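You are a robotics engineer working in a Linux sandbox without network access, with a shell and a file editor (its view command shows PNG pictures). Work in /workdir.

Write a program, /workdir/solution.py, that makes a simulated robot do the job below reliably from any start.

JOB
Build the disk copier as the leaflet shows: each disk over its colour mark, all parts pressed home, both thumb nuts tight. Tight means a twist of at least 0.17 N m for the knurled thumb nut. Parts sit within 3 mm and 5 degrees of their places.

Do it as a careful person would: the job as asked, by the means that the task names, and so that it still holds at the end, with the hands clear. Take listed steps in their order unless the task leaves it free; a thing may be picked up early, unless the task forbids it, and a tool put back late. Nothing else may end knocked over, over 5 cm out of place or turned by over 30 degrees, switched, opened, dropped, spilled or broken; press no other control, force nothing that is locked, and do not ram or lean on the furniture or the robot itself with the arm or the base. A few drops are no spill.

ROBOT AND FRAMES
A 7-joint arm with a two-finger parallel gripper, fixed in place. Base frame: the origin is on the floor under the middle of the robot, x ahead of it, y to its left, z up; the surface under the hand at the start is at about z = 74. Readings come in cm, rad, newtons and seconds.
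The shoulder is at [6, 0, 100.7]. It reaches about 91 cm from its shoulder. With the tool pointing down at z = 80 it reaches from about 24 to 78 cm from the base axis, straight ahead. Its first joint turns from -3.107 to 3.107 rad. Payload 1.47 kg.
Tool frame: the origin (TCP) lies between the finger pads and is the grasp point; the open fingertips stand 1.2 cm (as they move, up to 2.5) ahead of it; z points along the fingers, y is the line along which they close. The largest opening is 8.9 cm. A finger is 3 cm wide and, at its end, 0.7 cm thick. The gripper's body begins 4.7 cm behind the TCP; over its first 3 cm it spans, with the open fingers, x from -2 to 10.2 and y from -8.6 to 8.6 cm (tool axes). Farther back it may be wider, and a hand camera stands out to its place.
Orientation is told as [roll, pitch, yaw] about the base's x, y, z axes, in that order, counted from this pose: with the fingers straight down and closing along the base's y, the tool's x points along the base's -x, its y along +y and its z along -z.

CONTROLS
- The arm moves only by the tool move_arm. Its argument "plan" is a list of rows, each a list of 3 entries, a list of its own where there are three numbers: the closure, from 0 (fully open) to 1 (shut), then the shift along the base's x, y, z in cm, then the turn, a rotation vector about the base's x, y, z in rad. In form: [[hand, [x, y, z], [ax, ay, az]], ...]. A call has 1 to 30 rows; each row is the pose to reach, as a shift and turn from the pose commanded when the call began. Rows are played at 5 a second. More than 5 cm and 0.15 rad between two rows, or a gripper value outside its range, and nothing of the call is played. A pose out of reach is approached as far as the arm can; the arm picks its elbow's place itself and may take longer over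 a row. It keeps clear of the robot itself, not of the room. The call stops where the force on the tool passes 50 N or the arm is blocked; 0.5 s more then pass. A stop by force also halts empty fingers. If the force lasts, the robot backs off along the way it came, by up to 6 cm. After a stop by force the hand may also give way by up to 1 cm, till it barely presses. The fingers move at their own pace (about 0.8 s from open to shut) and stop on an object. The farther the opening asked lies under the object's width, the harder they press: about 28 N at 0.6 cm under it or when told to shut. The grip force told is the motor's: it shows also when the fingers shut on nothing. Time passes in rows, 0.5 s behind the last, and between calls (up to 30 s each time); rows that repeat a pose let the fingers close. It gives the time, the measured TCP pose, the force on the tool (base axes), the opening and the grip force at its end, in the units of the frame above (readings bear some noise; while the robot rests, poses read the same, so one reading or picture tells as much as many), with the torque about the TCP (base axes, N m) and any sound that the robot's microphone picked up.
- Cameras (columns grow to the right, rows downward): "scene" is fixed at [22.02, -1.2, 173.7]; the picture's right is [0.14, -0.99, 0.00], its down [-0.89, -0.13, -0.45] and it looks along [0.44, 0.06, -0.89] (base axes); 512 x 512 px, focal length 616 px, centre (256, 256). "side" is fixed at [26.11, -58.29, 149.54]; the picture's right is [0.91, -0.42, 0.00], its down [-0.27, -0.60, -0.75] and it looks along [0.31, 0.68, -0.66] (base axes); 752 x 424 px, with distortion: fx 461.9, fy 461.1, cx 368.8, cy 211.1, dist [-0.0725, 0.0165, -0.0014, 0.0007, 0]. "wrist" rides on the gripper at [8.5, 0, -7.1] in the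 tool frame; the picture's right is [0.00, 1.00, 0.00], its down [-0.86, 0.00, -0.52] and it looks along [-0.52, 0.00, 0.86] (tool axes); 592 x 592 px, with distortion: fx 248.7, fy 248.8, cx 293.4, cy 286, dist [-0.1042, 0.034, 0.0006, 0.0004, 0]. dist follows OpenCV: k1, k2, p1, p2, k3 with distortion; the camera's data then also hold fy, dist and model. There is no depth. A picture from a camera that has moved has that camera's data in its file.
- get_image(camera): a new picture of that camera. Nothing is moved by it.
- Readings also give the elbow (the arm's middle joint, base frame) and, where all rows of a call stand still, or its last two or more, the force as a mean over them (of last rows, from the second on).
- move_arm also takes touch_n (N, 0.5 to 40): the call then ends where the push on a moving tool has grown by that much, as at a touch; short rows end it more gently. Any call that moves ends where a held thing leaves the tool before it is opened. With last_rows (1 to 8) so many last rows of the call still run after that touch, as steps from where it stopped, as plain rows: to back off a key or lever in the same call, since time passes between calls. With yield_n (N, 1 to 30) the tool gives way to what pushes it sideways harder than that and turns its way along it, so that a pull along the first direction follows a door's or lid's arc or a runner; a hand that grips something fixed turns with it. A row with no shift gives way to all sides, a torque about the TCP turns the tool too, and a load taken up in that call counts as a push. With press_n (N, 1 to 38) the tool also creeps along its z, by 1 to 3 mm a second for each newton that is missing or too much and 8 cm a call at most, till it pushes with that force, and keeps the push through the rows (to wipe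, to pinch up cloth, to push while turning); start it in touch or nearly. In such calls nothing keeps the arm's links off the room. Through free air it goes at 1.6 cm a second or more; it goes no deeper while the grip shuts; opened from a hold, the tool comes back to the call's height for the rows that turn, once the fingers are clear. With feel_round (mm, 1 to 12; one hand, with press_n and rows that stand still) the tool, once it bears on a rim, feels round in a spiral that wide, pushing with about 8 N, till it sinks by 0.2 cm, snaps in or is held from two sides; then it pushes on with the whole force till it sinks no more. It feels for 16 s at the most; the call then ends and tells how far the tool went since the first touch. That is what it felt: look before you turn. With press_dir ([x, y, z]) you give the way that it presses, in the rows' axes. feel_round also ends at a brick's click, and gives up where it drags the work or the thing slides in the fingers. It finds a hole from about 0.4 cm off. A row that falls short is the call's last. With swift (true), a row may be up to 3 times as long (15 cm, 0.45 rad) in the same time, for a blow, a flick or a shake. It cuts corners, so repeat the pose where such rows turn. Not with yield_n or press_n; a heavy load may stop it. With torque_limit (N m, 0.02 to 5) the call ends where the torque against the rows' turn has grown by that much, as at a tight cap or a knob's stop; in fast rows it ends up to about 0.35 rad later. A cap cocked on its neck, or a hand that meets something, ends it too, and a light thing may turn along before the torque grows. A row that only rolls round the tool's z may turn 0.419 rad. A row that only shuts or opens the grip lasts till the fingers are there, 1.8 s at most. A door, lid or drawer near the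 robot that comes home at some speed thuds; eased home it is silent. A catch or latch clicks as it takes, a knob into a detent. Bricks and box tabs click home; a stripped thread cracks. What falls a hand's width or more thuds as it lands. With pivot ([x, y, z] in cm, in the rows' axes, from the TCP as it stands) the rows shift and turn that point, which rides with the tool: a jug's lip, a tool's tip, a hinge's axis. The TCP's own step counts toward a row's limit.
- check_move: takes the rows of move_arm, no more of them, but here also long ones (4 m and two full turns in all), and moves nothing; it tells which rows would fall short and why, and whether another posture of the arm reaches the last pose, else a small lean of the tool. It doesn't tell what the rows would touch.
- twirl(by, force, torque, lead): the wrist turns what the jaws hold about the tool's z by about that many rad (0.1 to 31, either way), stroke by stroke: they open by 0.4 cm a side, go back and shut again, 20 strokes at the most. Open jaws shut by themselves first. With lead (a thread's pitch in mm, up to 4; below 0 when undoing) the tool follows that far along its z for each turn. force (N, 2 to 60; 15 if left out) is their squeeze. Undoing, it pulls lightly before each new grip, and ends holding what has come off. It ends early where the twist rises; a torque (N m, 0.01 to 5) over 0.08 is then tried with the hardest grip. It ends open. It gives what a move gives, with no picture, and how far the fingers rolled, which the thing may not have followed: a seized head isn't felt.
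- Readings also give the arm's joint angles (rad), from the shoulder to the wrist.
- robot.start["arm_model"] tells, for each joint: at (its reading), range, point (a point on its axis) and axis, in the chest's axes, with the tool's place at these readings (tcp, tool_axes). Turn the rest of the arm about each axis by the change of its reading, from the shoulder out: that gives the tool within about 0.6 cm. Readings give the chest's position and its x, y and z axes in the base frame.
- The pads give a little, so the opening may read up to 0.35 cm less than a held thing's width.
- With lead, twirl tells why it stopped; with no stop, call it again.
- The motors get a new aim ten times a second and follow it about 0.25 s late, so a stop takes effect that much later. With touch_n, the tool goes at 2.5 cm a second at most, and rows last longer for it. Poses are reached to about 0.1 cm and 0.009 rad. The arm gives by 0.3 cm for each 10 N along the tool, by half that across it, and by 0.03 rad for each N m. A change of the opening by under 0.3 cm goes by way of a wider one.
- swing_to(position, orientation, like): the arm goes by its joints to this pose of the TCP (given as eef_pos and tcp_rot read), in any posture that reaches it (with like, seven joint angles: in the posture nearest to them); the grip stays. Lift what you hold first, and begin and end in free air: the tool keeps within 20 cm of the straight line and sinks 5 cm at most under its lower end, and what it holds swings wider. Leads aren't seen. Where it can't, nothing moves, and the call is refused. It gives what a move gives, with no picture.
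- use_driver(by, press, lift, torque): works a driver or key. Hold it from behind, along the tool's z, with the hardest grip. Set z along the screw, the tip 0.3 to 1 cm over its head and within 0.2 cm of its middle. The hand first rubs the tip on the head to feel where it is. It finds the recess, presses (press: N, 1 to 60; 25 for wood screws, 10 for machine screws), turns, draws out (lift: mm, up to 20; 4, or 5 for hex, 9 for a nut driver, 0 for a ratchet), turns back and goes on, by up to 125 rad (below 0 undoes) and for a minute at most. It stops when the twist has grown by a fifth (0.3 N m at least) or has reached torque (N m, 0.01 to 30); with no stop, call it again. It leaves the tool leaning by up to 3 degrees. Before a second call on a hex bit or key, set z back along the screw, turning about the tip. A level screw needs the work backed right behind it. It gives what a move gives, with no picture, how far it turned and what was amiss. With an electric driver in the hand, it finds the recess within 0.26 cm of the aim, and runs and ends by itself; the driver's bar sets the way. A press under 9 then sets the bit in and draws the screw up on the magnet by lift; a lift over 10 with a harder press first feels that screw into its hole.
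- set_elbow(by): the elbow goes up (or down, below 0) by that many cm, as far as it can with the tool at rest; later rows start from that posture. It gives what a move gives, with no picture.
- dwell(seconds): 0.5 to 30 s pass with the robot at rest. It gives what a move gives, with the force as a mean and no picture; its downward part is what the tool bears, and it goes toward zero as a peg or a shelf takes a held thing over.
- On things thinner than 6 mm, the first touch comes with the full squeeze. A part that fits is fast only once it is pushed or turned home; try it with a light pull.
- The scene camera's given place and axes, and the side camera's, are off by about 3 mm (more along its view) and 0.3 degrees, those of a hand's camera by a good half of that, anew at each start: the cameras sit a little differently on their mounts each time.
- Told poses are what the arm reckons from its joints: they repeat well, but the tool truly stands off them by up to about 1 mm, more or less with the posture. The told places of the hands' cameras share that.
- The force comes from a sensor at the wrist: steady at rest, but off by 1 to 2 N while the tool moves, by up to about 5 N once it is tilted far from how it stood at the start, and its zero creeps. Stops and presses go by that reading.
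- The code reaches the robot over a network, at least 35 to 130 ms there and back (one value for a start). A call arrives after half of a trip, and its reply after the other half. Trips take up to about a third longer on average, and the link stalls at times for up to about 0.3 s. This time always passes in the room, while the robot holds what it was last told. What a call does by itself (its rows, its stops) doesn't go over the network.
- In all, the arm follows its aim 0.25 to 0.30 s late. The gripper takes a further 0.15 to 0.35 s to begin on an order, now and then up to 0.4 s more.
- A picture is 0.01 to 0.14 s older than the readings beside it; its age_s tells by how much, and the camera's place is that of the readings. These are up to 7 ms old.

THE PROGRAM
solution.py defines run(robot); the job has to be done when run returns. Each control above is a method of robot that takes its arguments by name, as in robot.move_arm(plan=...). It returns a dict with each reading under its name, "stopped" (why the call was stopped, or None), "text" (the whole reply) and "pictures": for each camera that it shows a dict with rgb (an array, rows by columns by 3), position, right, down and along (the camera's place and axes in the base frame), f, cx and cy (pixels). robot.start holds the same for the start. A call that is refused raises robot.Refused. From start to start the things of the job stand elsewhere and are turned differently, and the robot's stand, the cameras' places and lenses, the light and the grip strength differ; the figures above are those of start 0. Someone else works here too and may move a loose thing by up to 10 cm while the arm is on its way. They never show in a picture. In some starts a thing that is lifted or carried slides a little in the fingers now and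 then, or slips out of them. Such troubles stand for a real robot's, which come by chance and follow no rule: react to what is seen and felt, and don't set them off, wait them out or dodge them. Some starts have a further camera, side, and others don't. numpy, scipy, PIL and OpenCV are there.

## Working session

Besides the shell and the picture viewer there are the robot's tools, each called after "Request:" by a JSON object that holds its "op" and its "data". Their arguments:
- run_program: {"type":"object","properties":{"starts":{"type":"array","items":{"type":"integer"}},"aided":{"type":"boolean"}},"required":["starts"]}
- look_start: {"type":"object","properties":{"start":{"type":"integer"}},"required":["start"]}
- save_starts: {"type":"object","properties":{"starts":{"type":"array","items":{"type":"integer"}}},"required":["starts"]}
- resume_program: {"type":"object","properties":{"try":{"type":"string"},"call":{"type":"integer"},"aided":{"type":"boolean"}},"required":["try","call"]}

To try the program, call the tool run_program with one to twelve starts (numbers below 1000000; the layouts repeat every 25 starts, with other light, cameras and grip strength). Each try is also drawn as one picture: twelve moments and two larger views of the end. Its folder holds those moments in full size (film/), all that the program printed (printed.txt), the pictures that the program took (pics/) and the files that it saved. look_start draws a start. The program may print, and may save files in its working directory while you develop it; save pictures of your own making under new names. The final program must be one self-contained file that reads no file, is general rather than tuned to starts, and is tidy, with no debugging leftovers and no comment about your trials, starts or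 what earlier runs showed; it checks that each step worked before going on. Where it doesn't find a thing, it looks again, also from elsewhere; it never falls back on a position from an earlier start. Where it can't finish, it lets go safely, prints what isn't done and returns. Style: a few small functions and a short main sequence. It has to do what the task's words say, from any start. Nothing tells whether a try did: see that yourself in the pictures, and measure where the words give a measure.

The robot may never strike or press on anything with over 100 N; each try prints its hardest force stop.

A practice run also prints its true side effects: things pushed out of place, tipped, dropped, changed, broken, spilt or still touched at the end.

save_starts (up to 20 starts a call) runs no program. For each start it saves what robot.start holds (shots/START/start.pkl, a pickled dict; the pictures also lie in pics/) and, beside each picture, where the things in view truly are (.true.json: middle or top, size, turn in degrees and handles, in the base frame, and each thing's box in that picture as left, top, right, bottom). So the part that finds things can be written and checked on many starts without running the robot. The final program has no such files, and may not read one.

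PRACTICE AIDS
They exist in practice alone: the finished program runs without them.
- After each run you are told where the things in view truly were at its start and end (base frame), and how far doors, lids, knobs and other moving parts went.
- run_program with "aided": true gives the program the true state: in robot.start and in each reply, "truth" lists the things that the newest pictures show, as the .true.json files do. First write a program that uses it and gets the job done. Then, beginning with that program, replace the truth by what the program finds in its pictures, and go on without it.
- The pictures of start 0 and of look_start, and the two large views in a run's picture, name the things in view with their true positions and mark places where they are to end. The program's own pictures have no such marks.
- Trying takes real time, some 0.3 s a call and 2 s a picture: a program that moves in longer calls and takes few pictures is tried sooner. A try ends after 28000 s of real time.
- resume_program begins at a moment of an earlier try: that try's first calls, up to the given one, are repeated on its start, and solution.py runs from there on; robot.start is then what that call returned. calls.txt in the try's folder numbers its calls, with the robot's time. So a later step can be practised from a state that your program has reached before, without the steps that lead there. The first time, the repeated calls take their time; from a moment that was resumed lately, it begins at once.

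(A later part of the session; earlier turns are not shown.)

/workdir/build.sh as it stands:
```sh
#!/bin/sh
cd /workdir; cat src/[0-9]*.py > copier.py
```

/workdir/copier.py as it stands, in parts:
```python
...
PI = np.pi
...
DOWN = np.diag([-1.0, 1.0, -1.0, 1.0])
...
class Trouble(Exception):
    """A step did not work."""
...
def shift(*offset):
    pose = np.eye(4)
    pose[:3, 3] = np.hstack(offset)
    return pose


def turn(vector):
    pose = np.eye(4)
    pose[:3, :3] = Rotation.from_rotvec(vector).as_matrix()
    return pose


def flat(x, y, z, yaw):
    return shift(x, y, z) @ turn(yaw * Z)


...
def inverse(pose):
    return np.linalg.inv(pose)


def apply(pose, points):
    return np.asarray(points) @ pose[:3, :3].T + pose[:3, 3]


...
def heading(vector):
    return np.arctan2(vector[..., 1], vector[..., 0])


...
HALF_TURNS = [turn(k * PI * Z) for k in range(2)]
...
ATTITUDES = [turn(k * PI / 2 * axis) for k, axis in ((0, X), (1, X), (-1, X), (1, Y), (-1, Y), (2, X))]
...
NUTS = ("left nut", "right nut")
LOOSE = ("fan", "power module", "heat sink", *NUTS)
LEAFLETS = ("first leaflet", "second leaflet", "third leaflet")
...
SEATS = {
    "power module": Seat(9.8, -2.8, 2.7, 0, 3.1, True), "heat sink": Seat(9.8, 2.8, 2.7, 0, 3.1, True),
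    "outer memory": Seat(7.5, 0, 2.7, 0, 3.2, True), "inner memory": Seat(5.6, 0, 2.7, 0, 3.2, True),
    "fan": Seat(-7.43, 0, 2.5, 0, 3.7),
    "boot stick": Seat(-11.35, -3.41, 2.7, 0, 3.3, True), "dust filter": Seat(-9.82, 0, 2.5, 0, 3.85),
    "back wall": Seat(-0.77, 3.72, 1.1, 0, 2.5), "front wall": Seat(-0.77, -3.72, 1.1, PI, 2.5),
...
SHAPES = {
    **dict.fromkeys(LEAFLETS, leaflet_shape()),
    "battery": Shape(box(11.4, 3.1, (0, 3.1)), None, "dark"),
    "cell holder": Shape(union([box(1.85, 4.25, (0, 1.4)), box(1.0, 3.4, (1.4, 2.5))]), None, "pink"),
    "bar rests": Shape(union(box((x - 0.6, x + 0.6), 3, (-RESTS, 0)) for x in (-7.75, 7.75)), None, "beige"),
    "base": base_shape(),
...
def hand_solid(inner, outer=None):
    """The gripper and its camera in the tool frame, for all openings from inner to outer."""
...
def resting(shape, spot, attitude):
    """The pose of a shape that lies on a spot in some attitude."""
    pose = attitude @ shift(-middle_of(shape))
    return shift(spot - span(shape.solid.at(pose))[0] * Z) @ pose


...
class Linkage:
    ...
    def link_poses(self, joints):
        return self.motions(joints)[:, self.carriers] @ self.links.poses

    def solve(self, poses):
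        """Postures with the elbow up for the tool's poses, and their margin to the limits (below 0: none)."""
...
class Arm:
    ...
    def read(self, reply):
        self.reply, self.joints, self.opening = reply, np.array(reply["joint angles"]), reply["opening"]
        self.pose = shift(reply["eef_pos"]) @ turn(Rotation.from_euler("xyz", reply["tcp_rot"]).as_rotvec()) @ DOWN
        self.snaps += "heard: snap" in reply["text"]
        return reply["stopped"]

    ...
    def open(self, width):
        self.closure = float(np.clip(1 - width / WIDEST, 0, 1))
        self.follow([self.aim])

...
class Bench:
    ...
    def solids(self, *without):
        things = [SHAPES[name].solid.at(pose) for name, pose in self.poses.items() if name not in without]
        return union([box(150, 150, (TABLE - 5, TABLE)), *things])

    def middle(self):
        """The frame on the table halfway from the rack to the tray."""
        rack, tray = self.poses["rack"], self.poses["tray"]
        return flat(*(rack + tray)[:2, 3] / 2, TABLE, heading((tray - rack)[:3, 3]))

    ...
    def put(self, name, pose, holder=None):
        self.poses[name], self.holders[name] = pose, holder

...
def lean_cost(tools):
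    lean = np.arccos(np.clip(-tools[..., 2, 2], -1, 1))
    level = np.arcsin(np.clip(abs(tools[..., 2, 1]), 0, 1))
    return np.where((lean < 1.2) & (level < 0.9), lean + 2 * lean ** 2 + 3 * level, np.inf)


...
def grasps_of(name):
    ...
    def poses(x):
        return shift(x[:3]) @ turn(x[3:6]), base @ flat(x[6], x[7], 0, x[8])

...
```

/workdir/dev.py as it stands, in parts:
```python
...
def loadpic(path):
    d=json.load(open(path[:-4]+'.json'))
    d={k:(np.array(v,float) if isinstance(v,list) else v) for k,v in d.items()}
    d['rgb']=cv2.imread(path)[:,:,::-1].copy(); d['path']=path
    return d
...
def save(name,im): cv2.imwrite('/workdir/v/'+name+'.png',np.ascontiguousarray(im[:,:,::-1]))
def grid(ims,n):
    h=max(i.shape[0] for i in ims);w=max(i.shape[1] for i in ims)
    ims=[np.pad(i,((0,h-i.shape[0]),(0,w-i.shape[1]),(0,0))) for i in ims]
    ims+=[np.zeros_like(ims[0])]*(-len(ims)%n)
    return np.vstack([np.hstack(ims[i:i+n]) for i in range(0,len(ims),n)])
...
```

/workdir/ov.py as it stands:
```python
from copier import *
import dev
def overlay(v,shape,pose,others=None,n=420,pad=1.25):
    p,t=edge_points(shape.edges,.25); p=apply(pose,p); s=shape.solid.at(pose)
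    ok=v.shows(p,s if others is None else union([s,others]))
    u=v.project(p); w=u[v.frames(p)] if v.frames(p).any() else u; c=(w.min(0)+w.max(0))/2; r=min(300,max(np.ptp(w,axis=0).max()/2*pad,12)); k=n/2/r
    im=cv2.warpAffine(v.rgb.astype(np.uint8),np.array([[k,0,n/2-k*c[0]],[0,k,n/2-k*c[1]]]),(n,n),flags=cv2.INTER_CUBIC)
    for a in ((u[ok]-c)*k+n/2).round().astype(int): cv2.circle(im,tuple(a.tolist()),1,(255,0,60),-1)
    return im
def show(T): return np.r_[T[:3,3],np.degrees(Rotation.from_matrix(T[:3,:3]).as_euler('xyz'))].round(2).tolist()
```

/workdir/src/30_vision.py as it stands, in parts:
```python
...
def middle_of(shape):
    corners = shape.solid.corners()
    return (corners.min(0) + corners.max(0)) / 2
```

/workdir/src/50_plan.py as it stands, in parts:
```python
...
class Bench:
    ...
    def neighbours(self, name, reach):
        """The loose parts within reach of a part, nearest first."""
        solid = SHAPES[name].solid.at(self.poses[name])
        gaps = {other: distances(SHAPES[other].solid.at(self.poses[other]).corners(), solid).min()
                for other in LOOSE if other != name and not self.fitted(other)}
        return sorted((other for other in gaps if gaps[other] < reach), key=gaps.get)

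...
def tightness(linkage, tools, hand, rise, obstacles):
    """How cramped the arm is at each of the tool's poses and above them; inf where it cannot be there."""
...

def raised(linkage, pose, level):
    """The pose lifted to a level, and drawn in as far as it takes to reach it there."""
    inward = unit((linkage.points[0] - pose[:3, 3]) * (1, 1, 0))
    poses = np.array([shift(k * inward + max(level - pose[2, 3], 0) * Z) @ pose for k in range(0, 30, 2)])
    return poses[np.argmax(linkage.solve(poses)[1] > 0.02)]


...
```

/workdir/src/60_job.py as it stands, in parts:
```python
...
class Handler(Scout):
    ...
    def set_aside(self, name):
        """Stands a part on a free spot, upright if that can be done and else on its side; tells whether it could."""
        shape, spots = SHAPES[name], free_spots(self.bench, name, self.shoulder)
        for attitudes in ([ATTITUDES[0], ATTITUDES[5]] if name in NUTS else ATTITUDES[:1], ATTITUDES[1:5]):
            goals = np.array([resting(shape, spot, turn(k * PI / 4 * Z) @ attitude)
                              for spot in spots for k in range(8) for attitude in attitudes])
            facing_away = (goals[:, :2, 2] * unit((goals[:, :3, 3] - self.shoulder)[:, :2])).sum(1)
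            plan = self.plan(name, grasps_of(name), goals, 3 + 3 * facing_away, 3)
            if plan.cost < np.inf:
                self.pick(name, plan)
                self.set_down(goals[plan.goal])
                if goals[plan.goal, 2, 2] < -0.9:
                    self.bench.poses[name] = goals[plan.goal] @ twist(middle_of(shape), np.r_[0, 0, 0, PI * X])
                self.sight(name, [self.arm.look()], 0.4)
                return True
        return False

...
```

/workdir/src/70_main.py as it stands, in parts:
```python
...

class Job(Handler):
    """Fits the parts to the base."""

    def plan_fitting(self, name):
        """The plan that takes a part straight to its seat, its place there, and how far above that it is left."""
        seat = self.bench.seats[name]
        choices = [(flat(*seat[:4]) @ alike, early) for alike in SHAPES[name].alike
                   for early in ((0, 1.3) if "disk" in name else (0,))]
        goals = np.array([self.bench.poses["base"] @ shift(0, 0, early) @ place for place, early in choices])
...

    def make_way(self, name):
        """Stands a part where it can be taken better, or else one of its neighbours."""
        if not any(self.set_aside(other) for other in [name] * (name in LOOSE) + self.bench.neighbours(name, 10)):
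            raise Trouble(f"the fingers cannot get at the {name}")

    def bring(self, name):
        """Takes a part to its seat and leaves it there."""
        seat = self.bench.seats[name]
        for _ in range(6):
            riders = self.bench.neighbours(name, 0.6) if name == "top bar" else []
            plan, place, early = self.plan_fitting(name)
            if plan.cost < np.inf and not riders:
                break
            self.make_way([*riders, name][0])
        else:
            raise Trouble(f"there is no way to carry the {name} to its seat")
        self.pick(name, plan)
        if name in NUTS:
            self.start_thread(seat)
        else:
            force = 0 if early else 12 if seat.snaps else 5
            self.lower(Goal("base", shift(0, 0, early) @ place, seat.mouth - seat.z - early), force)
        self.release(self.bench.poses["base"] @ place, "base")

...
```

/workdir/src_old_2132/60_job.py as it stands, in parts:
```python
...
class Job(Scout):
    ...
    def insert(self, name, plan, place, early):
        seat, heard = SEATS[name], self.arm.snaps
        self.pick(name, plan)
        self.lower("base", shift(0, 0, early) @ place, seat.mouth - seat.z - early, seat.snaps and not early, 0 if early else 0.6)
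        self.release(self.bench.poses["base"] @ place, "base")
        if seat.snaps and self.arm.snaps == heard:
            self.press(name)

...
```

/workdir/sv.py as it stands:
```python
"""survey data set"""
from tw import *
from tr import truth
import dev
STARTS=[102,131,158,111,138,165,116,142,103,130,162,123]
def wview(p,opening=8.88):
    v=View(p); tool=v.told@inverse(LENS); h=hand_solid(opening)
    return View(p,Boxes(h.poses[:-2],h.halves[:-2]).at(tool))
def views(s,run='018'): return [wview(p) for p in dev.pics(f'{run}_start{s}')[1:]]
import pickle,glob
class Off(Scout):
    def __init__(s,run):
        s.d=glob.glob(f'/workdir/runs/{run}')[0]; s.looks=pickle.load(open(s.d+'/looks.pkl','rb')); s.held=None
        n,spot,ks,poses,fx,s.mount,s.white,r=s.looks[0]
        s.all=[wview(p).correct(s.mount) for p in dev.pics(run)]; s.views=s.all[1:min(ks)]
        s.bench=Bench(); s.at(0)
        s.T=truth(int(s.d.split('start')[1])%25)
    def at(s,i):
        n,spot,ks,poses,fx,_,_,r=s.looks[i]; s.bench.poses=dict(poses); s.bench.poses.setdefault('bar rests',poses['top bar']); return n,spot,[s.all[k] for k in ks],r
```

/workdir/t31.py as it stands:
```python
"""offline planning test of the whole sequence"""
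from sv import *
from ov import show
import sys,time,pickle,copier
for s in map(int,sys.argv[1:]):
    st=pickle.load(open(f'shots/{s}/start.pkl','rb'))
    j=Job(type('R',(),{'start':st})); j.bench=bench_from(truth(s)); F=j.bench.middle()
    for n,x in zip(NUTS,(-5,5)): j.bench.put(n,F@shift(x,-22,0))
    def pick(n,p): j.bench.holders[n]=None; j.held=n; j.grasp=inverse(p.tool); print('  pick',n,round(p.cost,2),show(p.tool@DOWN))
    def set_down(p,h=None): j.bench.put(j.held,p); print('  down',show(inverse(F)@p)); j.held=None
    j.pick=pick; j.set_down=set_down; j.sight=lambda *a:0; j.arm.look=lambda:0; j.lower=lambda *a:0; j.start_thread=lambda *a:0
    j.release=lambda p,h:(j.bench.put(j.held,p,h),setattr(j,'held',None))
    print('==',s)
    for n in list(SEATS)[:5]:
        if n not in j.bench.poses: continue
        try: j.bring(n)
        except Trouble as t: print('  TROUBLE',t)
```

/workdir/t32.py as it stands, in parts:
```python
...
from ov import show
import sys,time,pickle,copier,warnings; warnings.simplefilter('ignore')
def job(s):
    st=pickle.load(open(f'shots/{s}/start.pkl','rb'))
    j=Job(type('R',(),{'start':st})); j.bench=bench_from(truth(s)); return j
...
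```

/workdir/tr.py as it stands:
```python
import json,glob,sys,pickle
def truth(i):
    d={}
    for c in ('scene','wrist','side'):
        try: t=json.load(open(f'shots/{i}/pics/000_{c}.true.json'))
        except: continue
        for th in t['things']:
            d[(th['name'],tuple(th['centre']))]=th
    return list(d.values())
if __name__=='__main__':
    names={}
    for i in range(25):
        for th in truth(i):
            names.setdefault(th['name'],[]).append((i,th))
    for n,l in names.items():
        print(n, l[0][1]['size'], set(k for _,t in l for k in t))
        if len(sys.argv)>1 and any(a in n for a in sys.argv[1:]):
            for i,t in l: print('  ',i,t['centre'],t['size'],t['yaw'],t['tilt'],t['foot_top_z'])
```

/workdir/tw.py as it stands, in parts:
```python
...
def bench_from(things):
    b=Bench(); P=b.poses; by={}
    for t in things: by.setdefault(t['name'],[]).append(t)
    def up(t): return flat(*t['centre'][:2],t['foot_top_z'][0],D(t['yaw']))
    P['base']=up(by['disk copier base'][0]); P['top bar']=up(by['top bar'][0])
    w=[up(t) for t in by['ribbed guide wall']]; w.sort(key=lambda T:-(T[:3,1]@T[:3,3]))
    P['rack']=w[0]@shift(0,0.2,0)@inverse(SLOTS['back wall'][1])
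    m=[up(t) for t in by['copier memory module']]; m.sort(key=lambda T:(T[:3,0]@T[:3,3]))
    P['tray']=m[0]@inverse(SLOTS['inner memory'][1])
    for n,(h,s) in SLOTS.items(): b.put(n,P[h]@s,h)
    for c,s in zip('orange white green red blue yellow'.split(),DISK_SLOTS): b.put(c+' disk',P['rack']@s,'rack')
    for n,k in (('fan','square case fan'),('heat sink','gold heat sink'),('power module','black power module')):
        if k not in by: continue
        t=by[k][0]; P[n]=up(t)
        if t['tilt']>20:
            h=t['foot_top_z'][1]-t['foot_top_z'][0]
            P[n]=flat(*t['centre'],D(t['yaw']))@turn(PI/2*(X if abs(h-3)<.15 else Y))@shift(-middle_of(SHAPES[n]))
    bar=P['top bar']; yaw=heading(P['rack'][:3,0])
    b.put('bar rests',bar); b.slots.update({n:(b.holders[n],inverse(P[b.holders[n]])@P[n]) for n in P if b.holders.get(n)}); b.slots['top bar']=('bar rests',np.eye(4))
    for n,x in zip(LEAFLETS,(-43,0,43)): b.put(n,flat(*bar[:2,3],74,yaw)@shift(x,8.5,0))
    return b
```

```bash
cd /workdir && cat > t33.py <<'E'
from t32 import *
j=job(0); print(j.linkage.limits.T)
for z in (76.5,80):
  for lean in (0.4,0.8,1.1):
    print('z',z,'lean',lean,'cols: hand towards robot ... sideways ... away')
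    for r in (40,46,52,58,64,70,76,82,88):
        row=[]
        for a in np.arange(5)*PI/4:
            T=np.array([shift(6+r,0,z)@turn(a*Z)@turn(-lean*Y)@DOWN@f for f in HALF_TURNS])
            q,m=j.linkage.solve(T); row.append('%5.2f/%5.2f'%tuple(m))
        print(' ',r,*row)
E
python t33.py
```

```text
[[-3.054 -2.025 -3.054 -0.052 -3.054 -1.658 -3.054]
 [ 3.054  2.059  3.054  3.159  3.054  3.107  3.054]]
z 76.5 lean 0.4 cols: hand towards robot ... sideways ... away
  40 -0.38/-0.38  0.15/ 0.15  0.51/ 0.51  0.77/ 0.35  0.87/-0.09
  46 -0.29/-0.29  0.18/ 0.17  0.57/ 0.56  0.86/ 0.39  0.98/-0.09
  52 -0.19/-0.19  0.22/ 0.22  0.64/ 0.64  0.97/ 0.43  0.92/-0.09
  58 -0.09/-0.09  0.28/ 0.28  0.73/ 0.73  0.71/ 0.48  0.51/-0.09
  64 -0.09/ 0.03  0.36/ 0.36  0.75/ 0.75  0.13/ 0.13 -1.00/-1.00
  70 -0.09/ 0.17  0.48/ 0.48  0.24/ 0.24 -1.00/-1.00 -1.00/-1.00
  76 -0.09/ 0.35  0.34/ 0.34 -1.00/-1.00 -1.00/-1.00 -1.00/-1.00
  82 -1.00/-1.00 -1.00/-1.00 -1.00/-1.00 -1.00/-1.00 -1.00/-1.00
  88 -1.00/-1.00 -1.00/-1.00 -1.00/-1.00 -1.00/-1.00 -1.00/-1.00
z 76.5 lean 0.8 cols: hand towards robot ... sideways ... away
  40 -1.24/-1.24  0.12/ 0.12  0.88/ 0.42  1.24/ 0.25  1.04/-0.09
  46 -1.07/-1.07  0.16/ 0.16  0.92/ 0.51  0.95/ 0.31  0.68/-0.09
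  52 -0.93/-0.93  0.22/ 0.22  0.97/ 0.61  0.57/ 0.38  0.02/-0.09
  58 -0.79/-0.79  0.32/ 0.32  0.93/ 0.72 -1.00/-1.00 -1.00/-1.00
  64 -0.66/-0.66  0.43/ 0.43  0.58/ 0.58 -1.00/-1.00 -1.00/-1.00
  70 -0.51/-0.51  0.47/ 0.47 -1.00/-1.00 -1.00/-1.00 -1.00/-1.00
  76 -0.36/-0.36  0.51/ 0.51 -1.00/-1.00 -1.00/-1.00 -1.00/-1.00
  82 -0.16/-0.16 -0.04/-0.03 -1.00/-1.00 -1.00/-1.00 -1.00/-1.00
  88 -1.00/-1.00 -1.00/-1.00 -1.00/-1.00 -1.00/-1.00 -1.00/-1.00
z 76.5 lean 1.1 cols: hand towards robot ... sideways ... away
  40 -1.83/-1.83  0.08/ 0.08  0.94/ 0.30  0.95/ 0.23  0.65/-0.09
  46 -1.62/-1.62  0.05/ 0.04  0.91/ 0.39  0.59/ 0.32 -1.00/-1.00
  52 -1.44/-1.44  0.04/ 0.04  0.90/ 0.50 -1.00/-1.00 -1.00/-1.00
  58 -1.28/-1.28  0.06/ 0.06  0.78/ 0.62 -1.00/-1.00 -1.00/-1.00
  64 -1.13/-1.13  0.11/ 0.11  0.37/ 0.37 -1.00/-1.00 -1.00/-1.00
  70 -0.97/-0.97  0.18/ 0.18 -1.00/-1.00 -1.00/-1.00 -1.00/-1.00
  76 -0.80/-0.80  0.29/ 0.29 -1.00/-1.00 -1.00/-1.00 -1.00/-1.00
  82 -0.60/-0.60  0.13/ 0.14 -1.00/-1.00 -1.00/-1.00 -1.00/-1.00
  88 -1.00/-1.00 -1.00/-1.00 -1.00/-1.00 -1.00/-1.00 -1.00/-1.00
z 80 lean 0.4 cols: hand towards robot ... sideways ... away
  40 -0.24/-0.24  0.20/ 0.20  0.59/ 0.59  0.86/ 0.38  0.96/-0.09
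  46 -0.18/-0.18  0.23/ 0.23  0.64/ 0.64  0.94/ 0.42  1.05/-0.09
  52 -0.10/-0.10  0.27/ 0.27  0.70/ 0.70  1.04/ 0.45  0.91/-0.09
  58 -0.09/-0.01  0.33/ 0.33  0.79/ 0.79  0.70/ 0.50  0.49/-0.09
  64 -0.09/ 0.10  0.42/ 0.42  0.75/ 0.75  0.10/ 0.10 -1.00/-1.00
  70 -0.09/ 0.23  0.53/ 0.53  0.23/ 0.24 -1.00/-1.00 -1.00/-1.00
  76 -0.09/ 0.40  0.35/ 0.35 -1.00/-1.00 -1.00/-1.00 -1.00/-1.00
  82 -1.00/-1.00 -1.00/-1.00 -1.00/-1.00 -1.00/-1.00 -1.00/-1.00
  88 -1.00/-1.00 -1.00/-1.00 -1.00/-1.00 -1.00/-1.00 -1.00/-1.00
z 80 lean 0.8 cols: hand towards robot ... sideways ... away
  40 -1.10/-1.10  0.24/ 0.23  0.87/ 0.49  1.24/ 0.27  1.04/-0.09
  46 -0.96/-0.96  0.26/ 0.26  0.97/ 0.57  0.95/ 0.33  0.68/-0.09
  52 -0.84/-0.84  0.31/ 0.31  1.01/ 0.66  0.57/ 0.40  0.02/-0.09
  58 -0.71/-0.71  0.40/ 0.40  0.95/ 0.76 -1.00/-1.00 -1.00/-1.00
  64 -0.59/-0.59  0.46/ 0.46  0.60/ 0.60 -1.00/-1.00 -1.00/-1.00
  70 -0.46/-0.46  0.48/ 0.48 -1.00/-1.00 -1.00/-1.00 -1.00/-1.00
  76 -0.31/-0.31  0.53/ 0.53 -1.00/-1.00 -1.00/-1.00 -1.00/-1.00
  82 -0.12/-0.12  0.06/ 0.06 -1.00/-1.00 -1.00/-1.00 -1.00/-1.00
  88 -1.00/-1.00 -1.00/-1.00 -1.00/-1.00 -1.00/-1.00 -1.00/-1.00
z 80 lean 1.1 cols: hand towards robot ... sideways ... away
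  40 -1.75/-1.75  0.13/ 0.13  0.95/ 0.35  0.98/ 0.25  0.67/-0.09
  46 -1.55/-1.55  0.09/ 0.09  0.93/ 0.44  0.62/ 0.34 -0.03/-0.09
  52 -1.38/-1.38  0.08/ 0.08  0.91/ 0.54 -1.00/-1.00 -1.00/-1.00
  58 -1.22/-1.22  0.10/ 0.10  0.81/ 0.65 -1.00/-1.00 -1.00/-1.00
  64 -1.08/-1.08  0.15/ 0.14  0.42/ 0.42 -1.00/-1.00 -1.00/-1.00
  70 -0.93/-0.93  0.21/ 0.21 -1.00/-1.00 -1.00/-1.00 -1.00/-1.00
  76 -0.77/-0.77  0.32/ 0.32 -1.00/-1.00 -1.00/-1.00 -1.00/-1.00
  82 -0.58/-0.58  0.22/ 0.22 -1.00/-1.00 -1.00/-1.00 -1.00/-1.00
  88 -0.23/-0.23 -1.00/-1.00 -1.00/-1.00 -1.00/-1.00 -1.00/-1.00
```

```bash
cd /workdir && cat > t34.py <<'E'
from t32 import *
j=job(9); n='fan'; now=j.bench.poses[n]; L=j.linkage
for w,tools,hold in grasps_of(n):
    ok=np.isfinite(lean_cost(now@tools)); t=now@tools[ok]
    if not len(t): continue
    h=hand_solid(w,w+.8); room=gap(t[:,None]@h.poses,h.halves,j.bench.solids(n)); sn=hand_solid(w+.1); fits=gap(tools[ok][:,None]@sn.poses,sn.halves,SHAPES[n].solid)>0
    q,m=L.solve(t); q2,m2=L.solve(shift(0,0,4)@t); conv=(np.linalg.norm((L.tools(q)-t)[:,:3,3],axis=1)<.1)
    good=(room>.08)&fits&conv
    print(w,len(t),(room>.08).sum(),conv.sum(),good.sum())
    for k in np.flatnonzero(good)[np.argsort(-np.minimum(m,m2)[good])][:200:12]:
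        print('  ',show(inverse(now)@t[k]@DOWN),q[k].round(2),m[k].round(2),m2[k].round(2),room[k].round(2),hold[ok][k].round(2), gap(L.link_poses(q[k:k+1]),L.links.halves,j.bench.solids(n)).round(2))
E
python t34.py
```

```text
1.5 6804 0 0 0
6.0 5404 11 1872 0
```

```bash
cd /workdir && ls shots/9/pics; python - <<'E'
import dev,cv2,glob
ims=[]
for s in (9,5,13,16):
    p=dev.loadpic(f'shots/{s}/pics/000_scene.png'); ims.append(cv2.resize(p['rgb'][:340],None,fx=1.4,fy=1.4,interpolation=cv2.INTER_CUBIC))
dev.save('a',dev.grid(ims,2))
E
```

```text
000_scene.json
000_scene.png
000_scene.true.json
000_side.json
000_side.png
000_side.true.json
000_wrist.json
000_wrist.png
000_wrist.true.json
```

View /workdir/v/a.png

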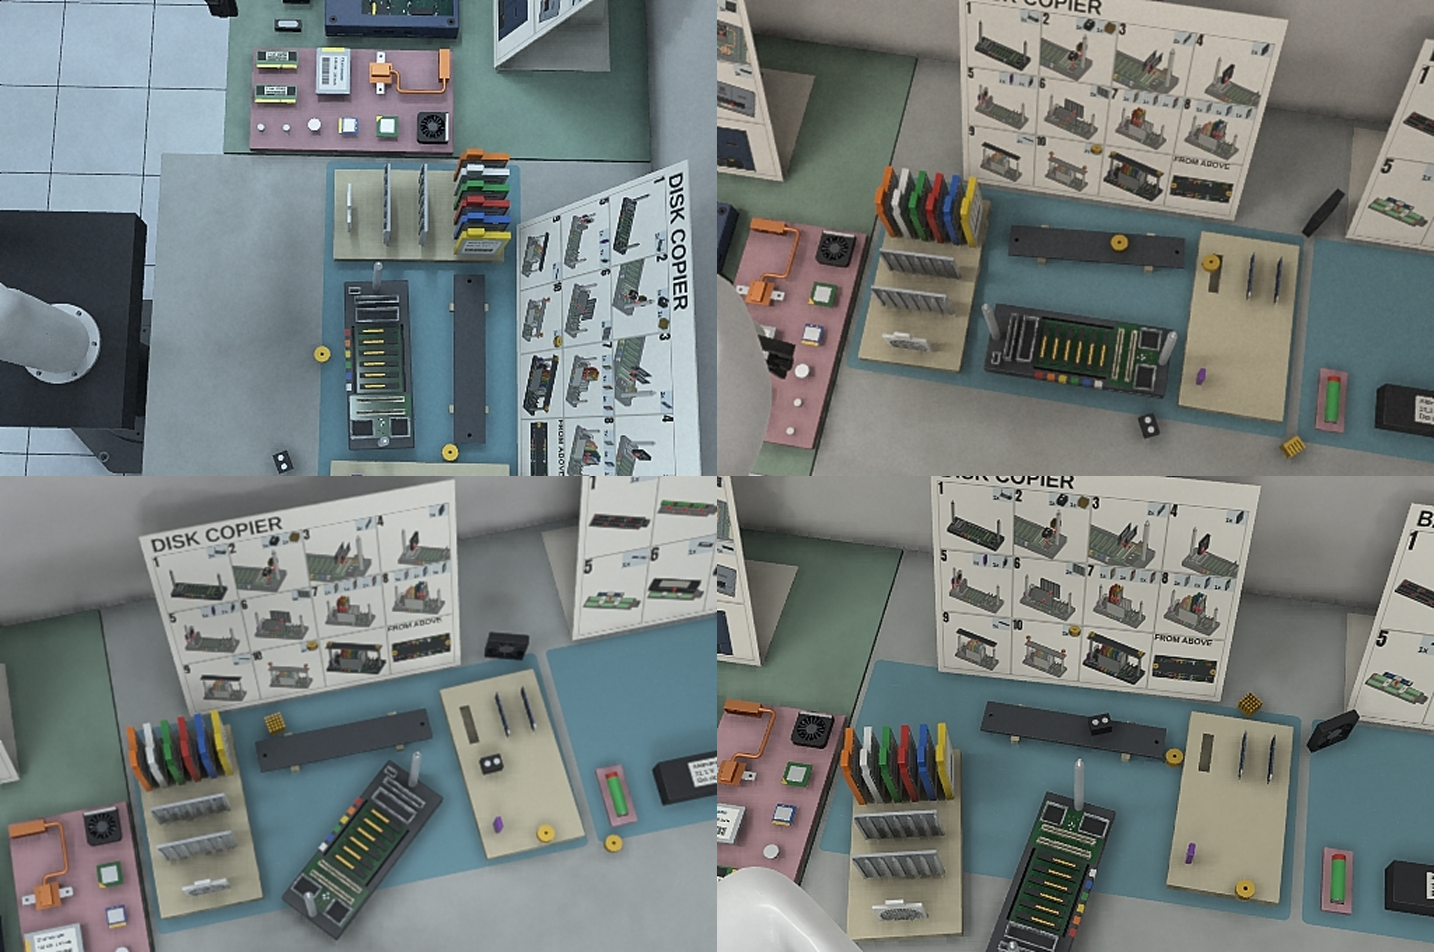

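```bash
cd /workdir && cat > t35.py <<'E'
from sv import *
from ov import show
for s in (200,202,206,211,215,217):
    o=Off(f'019_start{s}'); F=o.bench.middle()
    print(s,[np.array(show(inverse(F)@o.bench.poses[n]))[[0,1,5]] for n in LEAFLETS if n in o.bench.poses])
E
python t35.py; python - <<'E'
import sys; sys.path.insert(0,'/workdir')
from tr import truth
print(sorted({t['name'] for s in range(25) for t in truth(s)}))
E
```

```text
200 [array([ 2.44, 19.85, -7.55]), array([61.03, 11.64, -7.75]), array([-67.55,  25.03,  -8.23])]
202 [array([ 0.37, 16.84, -2.46]), array([-70.56,  13.95,  -1.8 ]), array([58.72, 16.11, -0.44])]
206 [array([-0.55, 16.97, -1.34]), array([59.58, 16.83,  0.14]), array([-68.12,  23.96, -36.25])]
211 [array([-0.2 , 19.47, -2.24]), array([59.33, 17.92,  0.73]), array([-70.5 ,  16.67,  -2.59])]
215 [array([-0.41, 16.73, -1.5 ]), array([59.36, 17.04,  0.04]), array([-70.27,  12.42,  -1.3 ])]
217 [array([-2.59, 19.03,  6.6 ]), array([57.07, 24.9 ,  2.38]), array([-71.81,  11.19,   3.15])]
['black power module', 'blue disk caddy', 'copier memory module', 'disk copier base', 'gold heat sink', 'green disk caddy', 'orange disk caddy', 'purple boot stick', 'red disk caddy', 'ribbed guide wall', 'square case fan', 'top bar', 'white dust filter', 'yellow disk caddy']
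```

```bash
cd /workdir && python - <<'E'
s=open('tw.py').read()
s=s.replace("for n,x in zip(LEAFLETS,(-43,0,43)): b.put(n,flat(*bar[:2,3],74,yaw)@shift(x,8.5,0))","for n,x in zip(LEAFLETS,(0,59.5,-70)): b.put(n,flat(*bar[:2,3],74,yaw)@shift(x,8.5,0) if x==0 and 0 else b.middle()@shift(x,18 if x>=0 else 14,0))")
open('tw.py','w').write(s)
p='src/60_job.py'; s=open(p).read()
s=s.replace("facing_away = (goals","facing = (goals").replace("3 + 3 * facing_away","3 * abs(facing)")
open(p,'w').write(s)
s=open('t31.py').read()
s=s.replace("import sys,time,pickle,copier","import sys,time,pickle,copier,warnings; warnings.simplefilter('ignore')").replace("list(SEATS)[:5]","['power module','heat sink','fan']")
open('t31.py','w').write(s)
E
./build.sh; export OMP_NUM_THREADS=1 OPENBLAS_NUM_THREADS=1; (python t31.py 0 9 5 13 16 1 2 3 > /tmp/a.txt & python t31.py 6 8 10 15 18 21 23 24 > /tmp/b.txt; wait); cat /tmp/a.txt /tmp/b.txt
```

```text
== 0
  pick power module 5.24 [-0.0, 0.62, 3.68, 0.0, 7.5, 90.0]
  pick heat sink 4.92 [-2.18, 0.52, 1.0, -90.0, 0.0, 97.5]
  down [6.99, -14.14, 1.2, -171.72, 90.0, 0.0]
  pick heat sink 9.68 [-2.31, 0.0, 3.09, 0.0, -52.5, 0.0]
  down [25.11, -6.33, 1.8, 0.0, 0.0, 126.72]
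  pick heat sink 3.61 [0.0, -0.32, 3.42, 0.0, -7.5, 90.0]
  pick fan 1.84 [-0.03, 0.0, 5.13, 0.0, -7.5, 0.0]
== 9
  pick power module 3.76 [-0.0, 0.59, 3.48, 0.0, 7.5, 90.0]
  pick heat sink 4.58 [0.0, -0.49, 3.79, 0.0, -15.0, 90.0]
  pick fan 3.42 [-0.28, 0.0, 4.48, 0.0, -30.0, 0.0]
== 5
  pick power module 3.76 [0.0, -0.59, 3.48, -0.0, 7.5, -90.0]
  pick heat sink 9.03 [-2.04, 0.0, 2.71, 0.0, 67.5, -180.0]
  down [26.18, -6.03, 1.8, 0.0, 0.0, 134.38]
  pick heat sink 3.61 [0.0, -0.32, 3.42, 0.0, -7.5, 90.0]
  pick fan 7.3 [-0.0, -1.55, 6.67, 0.0, -45.0, 90.0]
== 13
  pick power module 3.76 [0.0, -0.59, 3.48, -0.0, 7.5, -90.0]
  pick heat sink 4.39 [0.0, -0.49, 3.79, -0.0, 15.0, -90.0]
  pick fan 4.53 [-0.71, 0.0, 4.23, 0.0, 30.0, 180.0]
== 16
  pick power module 3.76 [0.0, -0.59, 3.48, -0.0, 7.5, -90.0]
  pick heat sink 5.63 [0.56, 0.0, 3.67, 0.0, 22.5, 0.0]
  pick fan 3.34 [0.0, -1.52, 5.36, -0.0, -22.5, 90.0]
== 1
  pick power module 3.76 [0.0, -0.59, 3.48, -0.0, 7.5, -90.0]
  pick heat sink 2.48 [-1.95, 0.0, 1.0, -90.0, 0.0, 90.0]
  down [-9.0, -10.0, 1.2, 179.88, 90.0, 0.0]
  pick heat sink 2.48 [-1.95, 0.0, 1.0, -90.0, 0.0, 90.0]
  down [-9.0, -10.0, 1.2, 179.88, 90.0, 0.0]
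  pick heat sink 2.48 [-1.95, 0.0, 1.0, -90.0, 0.0, 90.0]
  down [-9.0, -10.0, 1.2, 179.88, 90.0, 0.0]
  pick heat sink 2.48 [-1.95, 0.0, 1.0, -90.0, 0.0, 90.0]
  down [-9.0, -10.0, 1.2, 179.88, 90.0, 0.0]
  pick heat sink 2.48 [-1.95, 0.0, 1.0, -90.0, 0.0, 90.0]
  down [-9.0, -10.0, 1.2, 179.88, 90.0, 0.0]
  pick heat sink 2.48 [-1.95, 0.0, 1.0, -90.0, 0.0, 90.0]
  down [-9.0, -10.0, 1.2, 179.88, 90.0, 0.0]
  TROUBLE there is no way to carry the heat sink to its seat
  pick fan 1.84 [-0.03, 0.0, 5.13, 0.0, -7.5, 0.0]
== 2
  pick power module 4.01 [0.0, -0.59, 3.48, -0.0, 7.5, -90.0]
  pick heat sink 2.31 [-1.95, 0.0, 1.0, 90.0, 0.0, -90.0]
  down [-11.0, -3.98, 1.2, 1.36, 90.0, 0.0]
  pick heat sink 2.31 [-1.95, 0.0, 1.0, 90.0, 0.0, -90.0]
  down [-11.0, -3.98, 1.2, 1.36, 90.0, 0.0]
  pick heat sink 2.31 [-1.95, 0.0, 1.0, 90.0, 0.0, -90.0]
  down [-11.0, -3.98, 1.2, 1.36, 90.0, 0.0]
  pick heat sink 2.31 [-1.95, 0.0, 1.0, 90.0, 0.0, -90.0]
  down [-11.0, -3.98, 1.2, 1.36, 90.0, 0.0]
  pick heat sink 2.31 [-1.95, 0.0, 1.0, 90.0, 0.0, -90.0]
  down [-11.0, -3.98, 1.2, 1.36, 90.0, 0.0]
  pick heat sink 2.31 [-1.95, 0.0, 1.0, 90.0, 0.0, -90.0]
  down [-11.0, -3.98, 1.2, 1.36, 90.0, 0.0]
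  TROUBLE there is no way to carry the heat sink to its seat
  pick fan 2.34 [-0.03, 0.0, 5.13, 0.0, -7.5, 0.0]
== 3
  pick power module 16.6 [0.0, 3.64, 2.42, 0.0, -45.0, -90.0]
  pick heat sink 8.85 [-0.01, 0.0, 4.13, 0.0, -15.0, 0.0]
  pick fan 1.84 [-0.03, 0.0, 5.13, 0.0, -7.5, 0.0]
== 6
  pick power module 2.82 [0.0, 1.45, 1.4, -90.0, -90.0, 0.0]
  down [-0.9, -16.0, 1.5, 90.0, 0.0, 89.88]
  pick power module 13.5 [-0.0, 3.12, 2.46, 0.0, 67.5, 90.0]
  down [26.59, -6.01, 1.8, 0.0, 0.0, -135.12]
  pick power module 3.76 [0.0, -0.59, 3.48, -0.0, 7.5, -90.0]
  pick heat sink 3.42 [-1.95, 0.0, 1.25, 0.0, -90.0, 0.0]
  down [-1.0, -16.0, 1.2, 0.12, 90.0, 0.0]
  pick heat sink 2.36 [-1.95, 0.0, 1.0, 90.0, 0.0, -90.0]
  down [-1.0, -16.0, 1.2, 0.12, 90.0, 0.0]
  pick heat sink 2.36 [-1.95, 0.0, 1.0, 90.0, 0.0, -90.0]
  down [-1.0, -16.0, 1.2, 0.12, 90.0, 0.0]
  pick heat sink 2.36 [-1.95, 0.0, 1.0, 90.0, 0.0, -90.0]
  down [-1.0, -16.0, 1.2, 0.12, 90.0, 0.0]
  pick heat sink 2.36 [-1.95, 0.0, 1.0, 90.0, 0.0, -90.0]
  down [-1.0, -16.0, 1.2, 0.12, 90.0, 0.0]
  pick heat sink 2.36 [-1.95, 0.0, 1.0, 90.0, 0.0, -90.0]
  down [-1.0, -16.0, 1.2, 0.12, 90.0, 0.0]
  TROUBLE there is no way to carry the heat sink to its seat
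  pick fan 1.84 [0.03, 0.0, 5.13, 0.0, -7.5, -180.0]
== 8
  pick power module 4.25 [-0.0, 0.59, 3.48, 0.0, 7.5, 90.0]
  pick heat sink 15.81 [-3.09, 0.0, 2.74, 0.0, -52.5, 0.0]
  pick fan 2.49 [-0.25, 0.0, 5.04, 0.0, 0.0, -180.0]
== 10
  pick power module 3.11 [-1.83, 0.0, 0.9, 180.0, 90.0, 0.0]
  down [5.1, -4.09, 1.1, -5.92, 90.0, 0.0]
  pick power module 9.9 [-2.13, 0.0, 2.65, 0.0, 67.5, -180.0]
  down [27.22, -5.72, 1.8, 0.0, 0.0, 140.92]
  pick power module 3.76 [-0.0, 0.59, 3.48, 0.0, 7.5, 90.0]
  pick heat sink 3.59 [-0.6, 0.0, 3.64, 0.0, 7.5, -180.0]
  pick fan 1.84 [-0.03, 0.0, 5.13, 0.0, -7.5, 0.0]
== 15
  pick power module 15.66 [0.0, 3.64, 2.42, 0.0, -45.0, -90.0]
  pick heat sink 3.59 [-0.0, 0.6, 3.64, 0.0, 7.5, 90.0]
  pick fan 2.49 [-0.25, 0.0, 5.04, 0.0, 0.0, -180.0]
== 18
  pick power module 3.76 [0.0, -0.59, 3.48, -0.0, 7.5, -90.0]
  pick heat sink 3.59 [-0.6, 0.0, 3.64, 0.0, 7.5, -180.0]
  pick fan 1.85 [-0.03, 0.0, 5.13, 0.0, -7.5, 0.0]
== 21
  pick power module 3.76 [0.0, -0.59, 3.48, -0.0, 7.5, -90.0]
  pick heat sink 3.61 [0.32, 0.0, 3.42, 0.0, -7.5, -180.0]
  pick fan 1.84 [-0.03, 0.0, 5.13, 0.0, -7.5, 0.0]
== 23
  pick power module 5.02 [-0.94, 0.0, 3.42, 0.0, 15.0, 180.0]
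  pick heat sink 3.68 [0.32, 0.0, 3.42, 0.0, -7.5, -180.0]
  pick fan 1.84 [0.03, 0.0, 5.13, 0.0, -7.5, -180.0]
== 24
  pick power module 4.18 [0.0, -0.48, 3.68, 0.0, -15.0, 90.0]
  pick heat sink 3.59 [-0.6, 0.0, 3.64, 0.0, 7.5, -180.0]
  pick fan 1.84 [0.03, 0.0, 5.13, 0.0, -7.5, -180.0]
```

```bash
cd /workdir && python - <<'E'
p='src/50_plan.py'; s=open(p).read()
s=s.replace('''def raised(linkage''','''def righting_costs(linkage, bench, name, poses):
    """How cramped the arm would be on taking a part, lying at each of the poses, so as to stand it up."""
    tools = [flat(*apply(pose, middle_of(SHAPES[name])), heading(pose[:3, 2])) @ turn(0.9 * Y) @ shift(3.5 * Z) @ DOWN @ flip
             for pose in poses for flip in HALF_TURNS]
    return tightness(linkage, np.array(tools), hand_solid(3, 4), 4, bench.solids(name)).reshape(-1, 2).min(1)


def raised(linkage''')
open(p,'w').write(s)
p='src/60_job.py'; s=open(p).read()
a=s.index("        for attitudes in ([ATT"); b=s.index("            if plan.cost < np.inf:\n                self.pick")
s=s[:a]+'''        uprights = [ATTITUDES[0], ATTITUDES[5]] if name in NUTS else ATTITUDES[:1]
        for attitudes in (uprights, ATTITUDES[1:5]):
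            goals = np.array([resting(shape, spot, turn(k * PI / 4 * Z) @ attitude)
                              for spot in spots for k in range(8) for attitude in attitudes])
            drawbacks = 0 if attitudes is uprights else righting_costs(self.linkage, self.bench, name, goals)
            plan = self.plan(name, grasps_of(name), goals, drawbacks, 3)
'''+s[b:]
open(p,'w').write(s)
p='src/70_main.py'; s=open(p).read()
a=s.index('    def make_way'); b=s.index('        self.pick(name, plan)\n        if name in NUTS')
s=s[:a]+'''    def make_way(self, name):
        """Stands a part where it can be taken better, or else one of its neighbours; tells whether it could."""
        return any(self.set_aside(other) for other in [name] * (name in LOOSE) + self.bench.neighbours(name, 10))

    def prepare(self, name):
        """Moves loose parts till there is a good way to take a part to its seat, and returns that way."""
        for moves in range(6):
            riders = self.bench.neighbours(name, 0.6) if name == "top bar" else []
            plan, place, early = self.plan_fitting(name)
            awkward = plan.cost == np.inf or (plan.cost > AWKWARD and name in LOOSE and moves < 2)
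            if not (riders or awkward) or not self.make_way([*riders, name][0]):
                break
        if riders or plan.cost == np.inf:
            raise Trouble(f"the fingers cannot get at the {[*riders, name][0]}")
        return plan, place, early

    def bring(self, name):
        """Takes a part to its seat and leaves it there."""
        seat = self.bench.seats[name]
        plan, place, early = self.prepare(name)
'''+s[b:]
s=s.replace('''class Job(Handler):''','''AWKWARD = 7      # a plan that costs more than this is worth a new grasp on the way


class Job(Handler):''')
open(p,'w').write(s)
E
./build.sh; export OMP_NUM_THREADS=1 OPENBLAS_NUM_THREADS=1; (python t31.py 0 5 1 2 3 > /tmp/a.txt & python t31.py 6 8 10 15 > /tmp/b.txt; wait); cat /tmp/a.txt /tmp/b.txt
```

```text
== 0
  pick power module 5.24 [-0.0, 0.62, 3.68, 0.0, 7.5, 90.0]
  pick heat sink 4.6 [-2.18, 0.52, 1.0, -90.0, 0.0, 97.5]
  down [24.51, -5.53, 3.0, 53.28, 90.0, 0.0]
  pick heat sink 8.72 [-1.58, 0.0, 3.51, 0.0, -22.5, 0.0]
  down [-12.0, -16.0, 0.0, 0.0, 0.0, 36.72]
  pick heat sink 3.61 [0.32, 0.0, 3.42, 0.0, -7.5, -180.0]
  pick fan 1.84 [-0.03, 0.0, 5.13, 0.0, -7.5, 0.0]
== 5
  pick power module 3.76 [0.0, -0.59, 3.48, -0.0, 7.5, -90.0]
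  pick heat sink 9.03 [-2.04, 0.0, 2.71, 0.0, 67.5, -180.0]
  down [26.18, -6.03, 1.8, 0.0, 0.0, 134.38]
  pick heat sink 3.61 [0.0, -0.32, 3.42, 0.0, -7.5, 90.0]
  pick fan 6.01 [0.0, -3.02, 3.65, 0.0, 37.5, -90.0]
  down [-4.0, 2.0, 0.0, 0.0, 0.0, 44.38]
  pick fan 1.84 [0.03, 0.0, 5.13, 0.0, -7.5, -180.0]
== 1
  pick power module 3.76 [0.0, -0.59, 3.48, -0.0, 7.5, -90.0]
  pick heat sink 2.29 [-1.95, 0.0, 1.0, -90.0, 0.0, 90.0]
  down [27.22, -6.7, 3.0, -135.12, 90.0, 0.0]
  pick heat sink 8.85 [-2.07, 0.0, 3.28, 0.0, -37.5, 0.0]
  down [-10.0, -10.0, 0.0, 0.0, 0.0, 45.12]
  pick heat sink 3.59 [-0.6, 0.0, 3.64, 0.0, 7.5, -180.0]
  pick fan 1.84 [-0.03, 0.0, 5.13, 0.0, -7.5, 0.0]
== 2
  pick power module 4.01 [0.0, -0.59, 3.48, -0.0, 7.5, -90.0]
  pick heat sink 2.29 [-1.95, 0.0, 1.0, 90.0, 0.0, -90.0]
  down [25.38, -5.35, 3.0, 46.36, 90.0, 0.0]
  pick heat sink 8.72 [-1.58, 0.0, 3.51, 0.0, -22.5, 0.0]
  down [-10.0, -4.0, 0.0, 0.0, 0.0, -91.36]
  pick heat sink 3.59 [-0.0, 0.6, 3.64, 0.0, 7.5, 90.0]
  pick fan 2.34 [-0.03, 0.0, 5.13, 0.0, -7.5, 0.0]
== 3
  pick power module 2.45 [0.0, 1.45, 0.1, -90.0, -90.0, 0.0]
  down [-9.36, -15.36, 1.5, 90.0, 0.0, -44.89]
  pick power module 8.37 [-0.0, 1.87, 2.87, 0.0, 67.5, 90.0]
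  down [25.69, -6.05, 1.8, 0.0, 0.0, -134.89]
  pick power module 3.76 [0.0, -0.59, 3.48, -0.0, 7.5, -90.0]
  pick heat sink 5.07 [0.2, 0.0, 3.39, 0.0, 22.5, 180.0]
  down [-10.0, -4.0, 0.0, 0.0, 0.0, -44.89]
  pick heat sink 3.59 [-0.6, 0.0, 3.64, 0.0, 7.5, -180.0]
  pick fan 1.84 [-0.03, 0.0, 5.13, 0.0, -7.5, 0.0]
== 6
  pick power module 2.74 [0.0, 1.45, 1.4, -90.0, -90.0, 0.0]
  down [-10.9, -16.0, 1.5, 90.0, 0.0, 89.88]
  pick power module 8.27 [-0.0, 1.87, 2.87, 0.0, 67.5, 90.0]
  down [26.59, -6.01, 1.8, 0.0, 0.0, -135.12]
  pick power module 3.76 [0.0, -0.59, 3.48, -0.0, 7.5, -90.0]
  pick heat sink 3.34 [-1.95, 0.0, 1.25, 0.0, -90.0, 0.0]
  down [27.29, -6.71, 3.0, -134.88, 90.0, 0.0]
  pick heat sink 8.85 [-2.07, 0.0, 3.28, 0.0, -37.5, 0.0]
  down [-10.0, -16.0, 0.0, 0.0, 0.0, 44.88]
  pick heat sink 3.61 [0.32, 0.0, 3.42, 0.0, -7.5, -180.0]
  pick fan 1.84 [0.03, 0.0, 5.13, 0.0, -7.5, -180.0]
== 8
  pick power module 4.25 [-0.0, 0.59, 3.48, 0.0, 7.5, 90.0]
  pick heat sink 2.33 [-1.95, -0.25, 1.0, -90.0, 0.0, 90.0]
  down [27.73, -5.81, 3.0, -7.63, 90.0, 0.0]
  pick heat sink 8.72 [-1.58, 0.0, 3.51, 0.0, -22.5, 0.0]
  down [10.0, -2.0, 0.0, 0.0, 0.0, 7.63]
  pick heat sink 4.15 [0.32, 0.0, 3.42, 0.0, -7.5, -180.0]
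  pick fan 2.49 [-0.25, 0.0, 5.04, 0.0, 0.0, -180.0]
== 10
  pick power module 2.77 [-1.83, 0.0, 0.9, 180.0, 90.0, 0.0]
  down [5.1, -4.09, 1.1, -5.92, 90.0, 0.0]
  pick power module 9.9 [-2.13, 0.0, 2.65, 0.0, 67.5, -180.0]
  down [27.22, -5.72, 1.8, 0.0, 0.0, 140.92]
  pick power module 3.76 [-0.0, 0.59, 3.48, 0.0, 7.5, 90.0]
  pick heat sink 3.59 [-0.6, 0.0, 3.64, 0.0, 7.5, -180.0]
  pick fan 1.84 [-0.03, 0.0, 5.13, 0.0, -7.5, 0.0]
== 15
  pick power module 2.6 [0.0, 1.45, -0.2, -90.0, -90.0, 0.0]
  down [7.1, -6.0, 1.5, 90.0, 0.0, 89.88]
  pick power module 8.27 [-0.0, 1.87, 2.87, 0.0, 67.5, 90.0]
  down [26.59, -6.01, 1.8, 0.0, 0.0, -135.12]
  pick power module 3.76 [0.0, -0.59, 3.48, -0.0, 7.5, -90.0]
  pick heat sink 3.59 [-0.0, 0.6, 3.64, 0.0, 7.5, 90.0]
  pick fan 2.49 [-0.25, 0.0, 5.04, 0.0, 0.0, -180.0]
```

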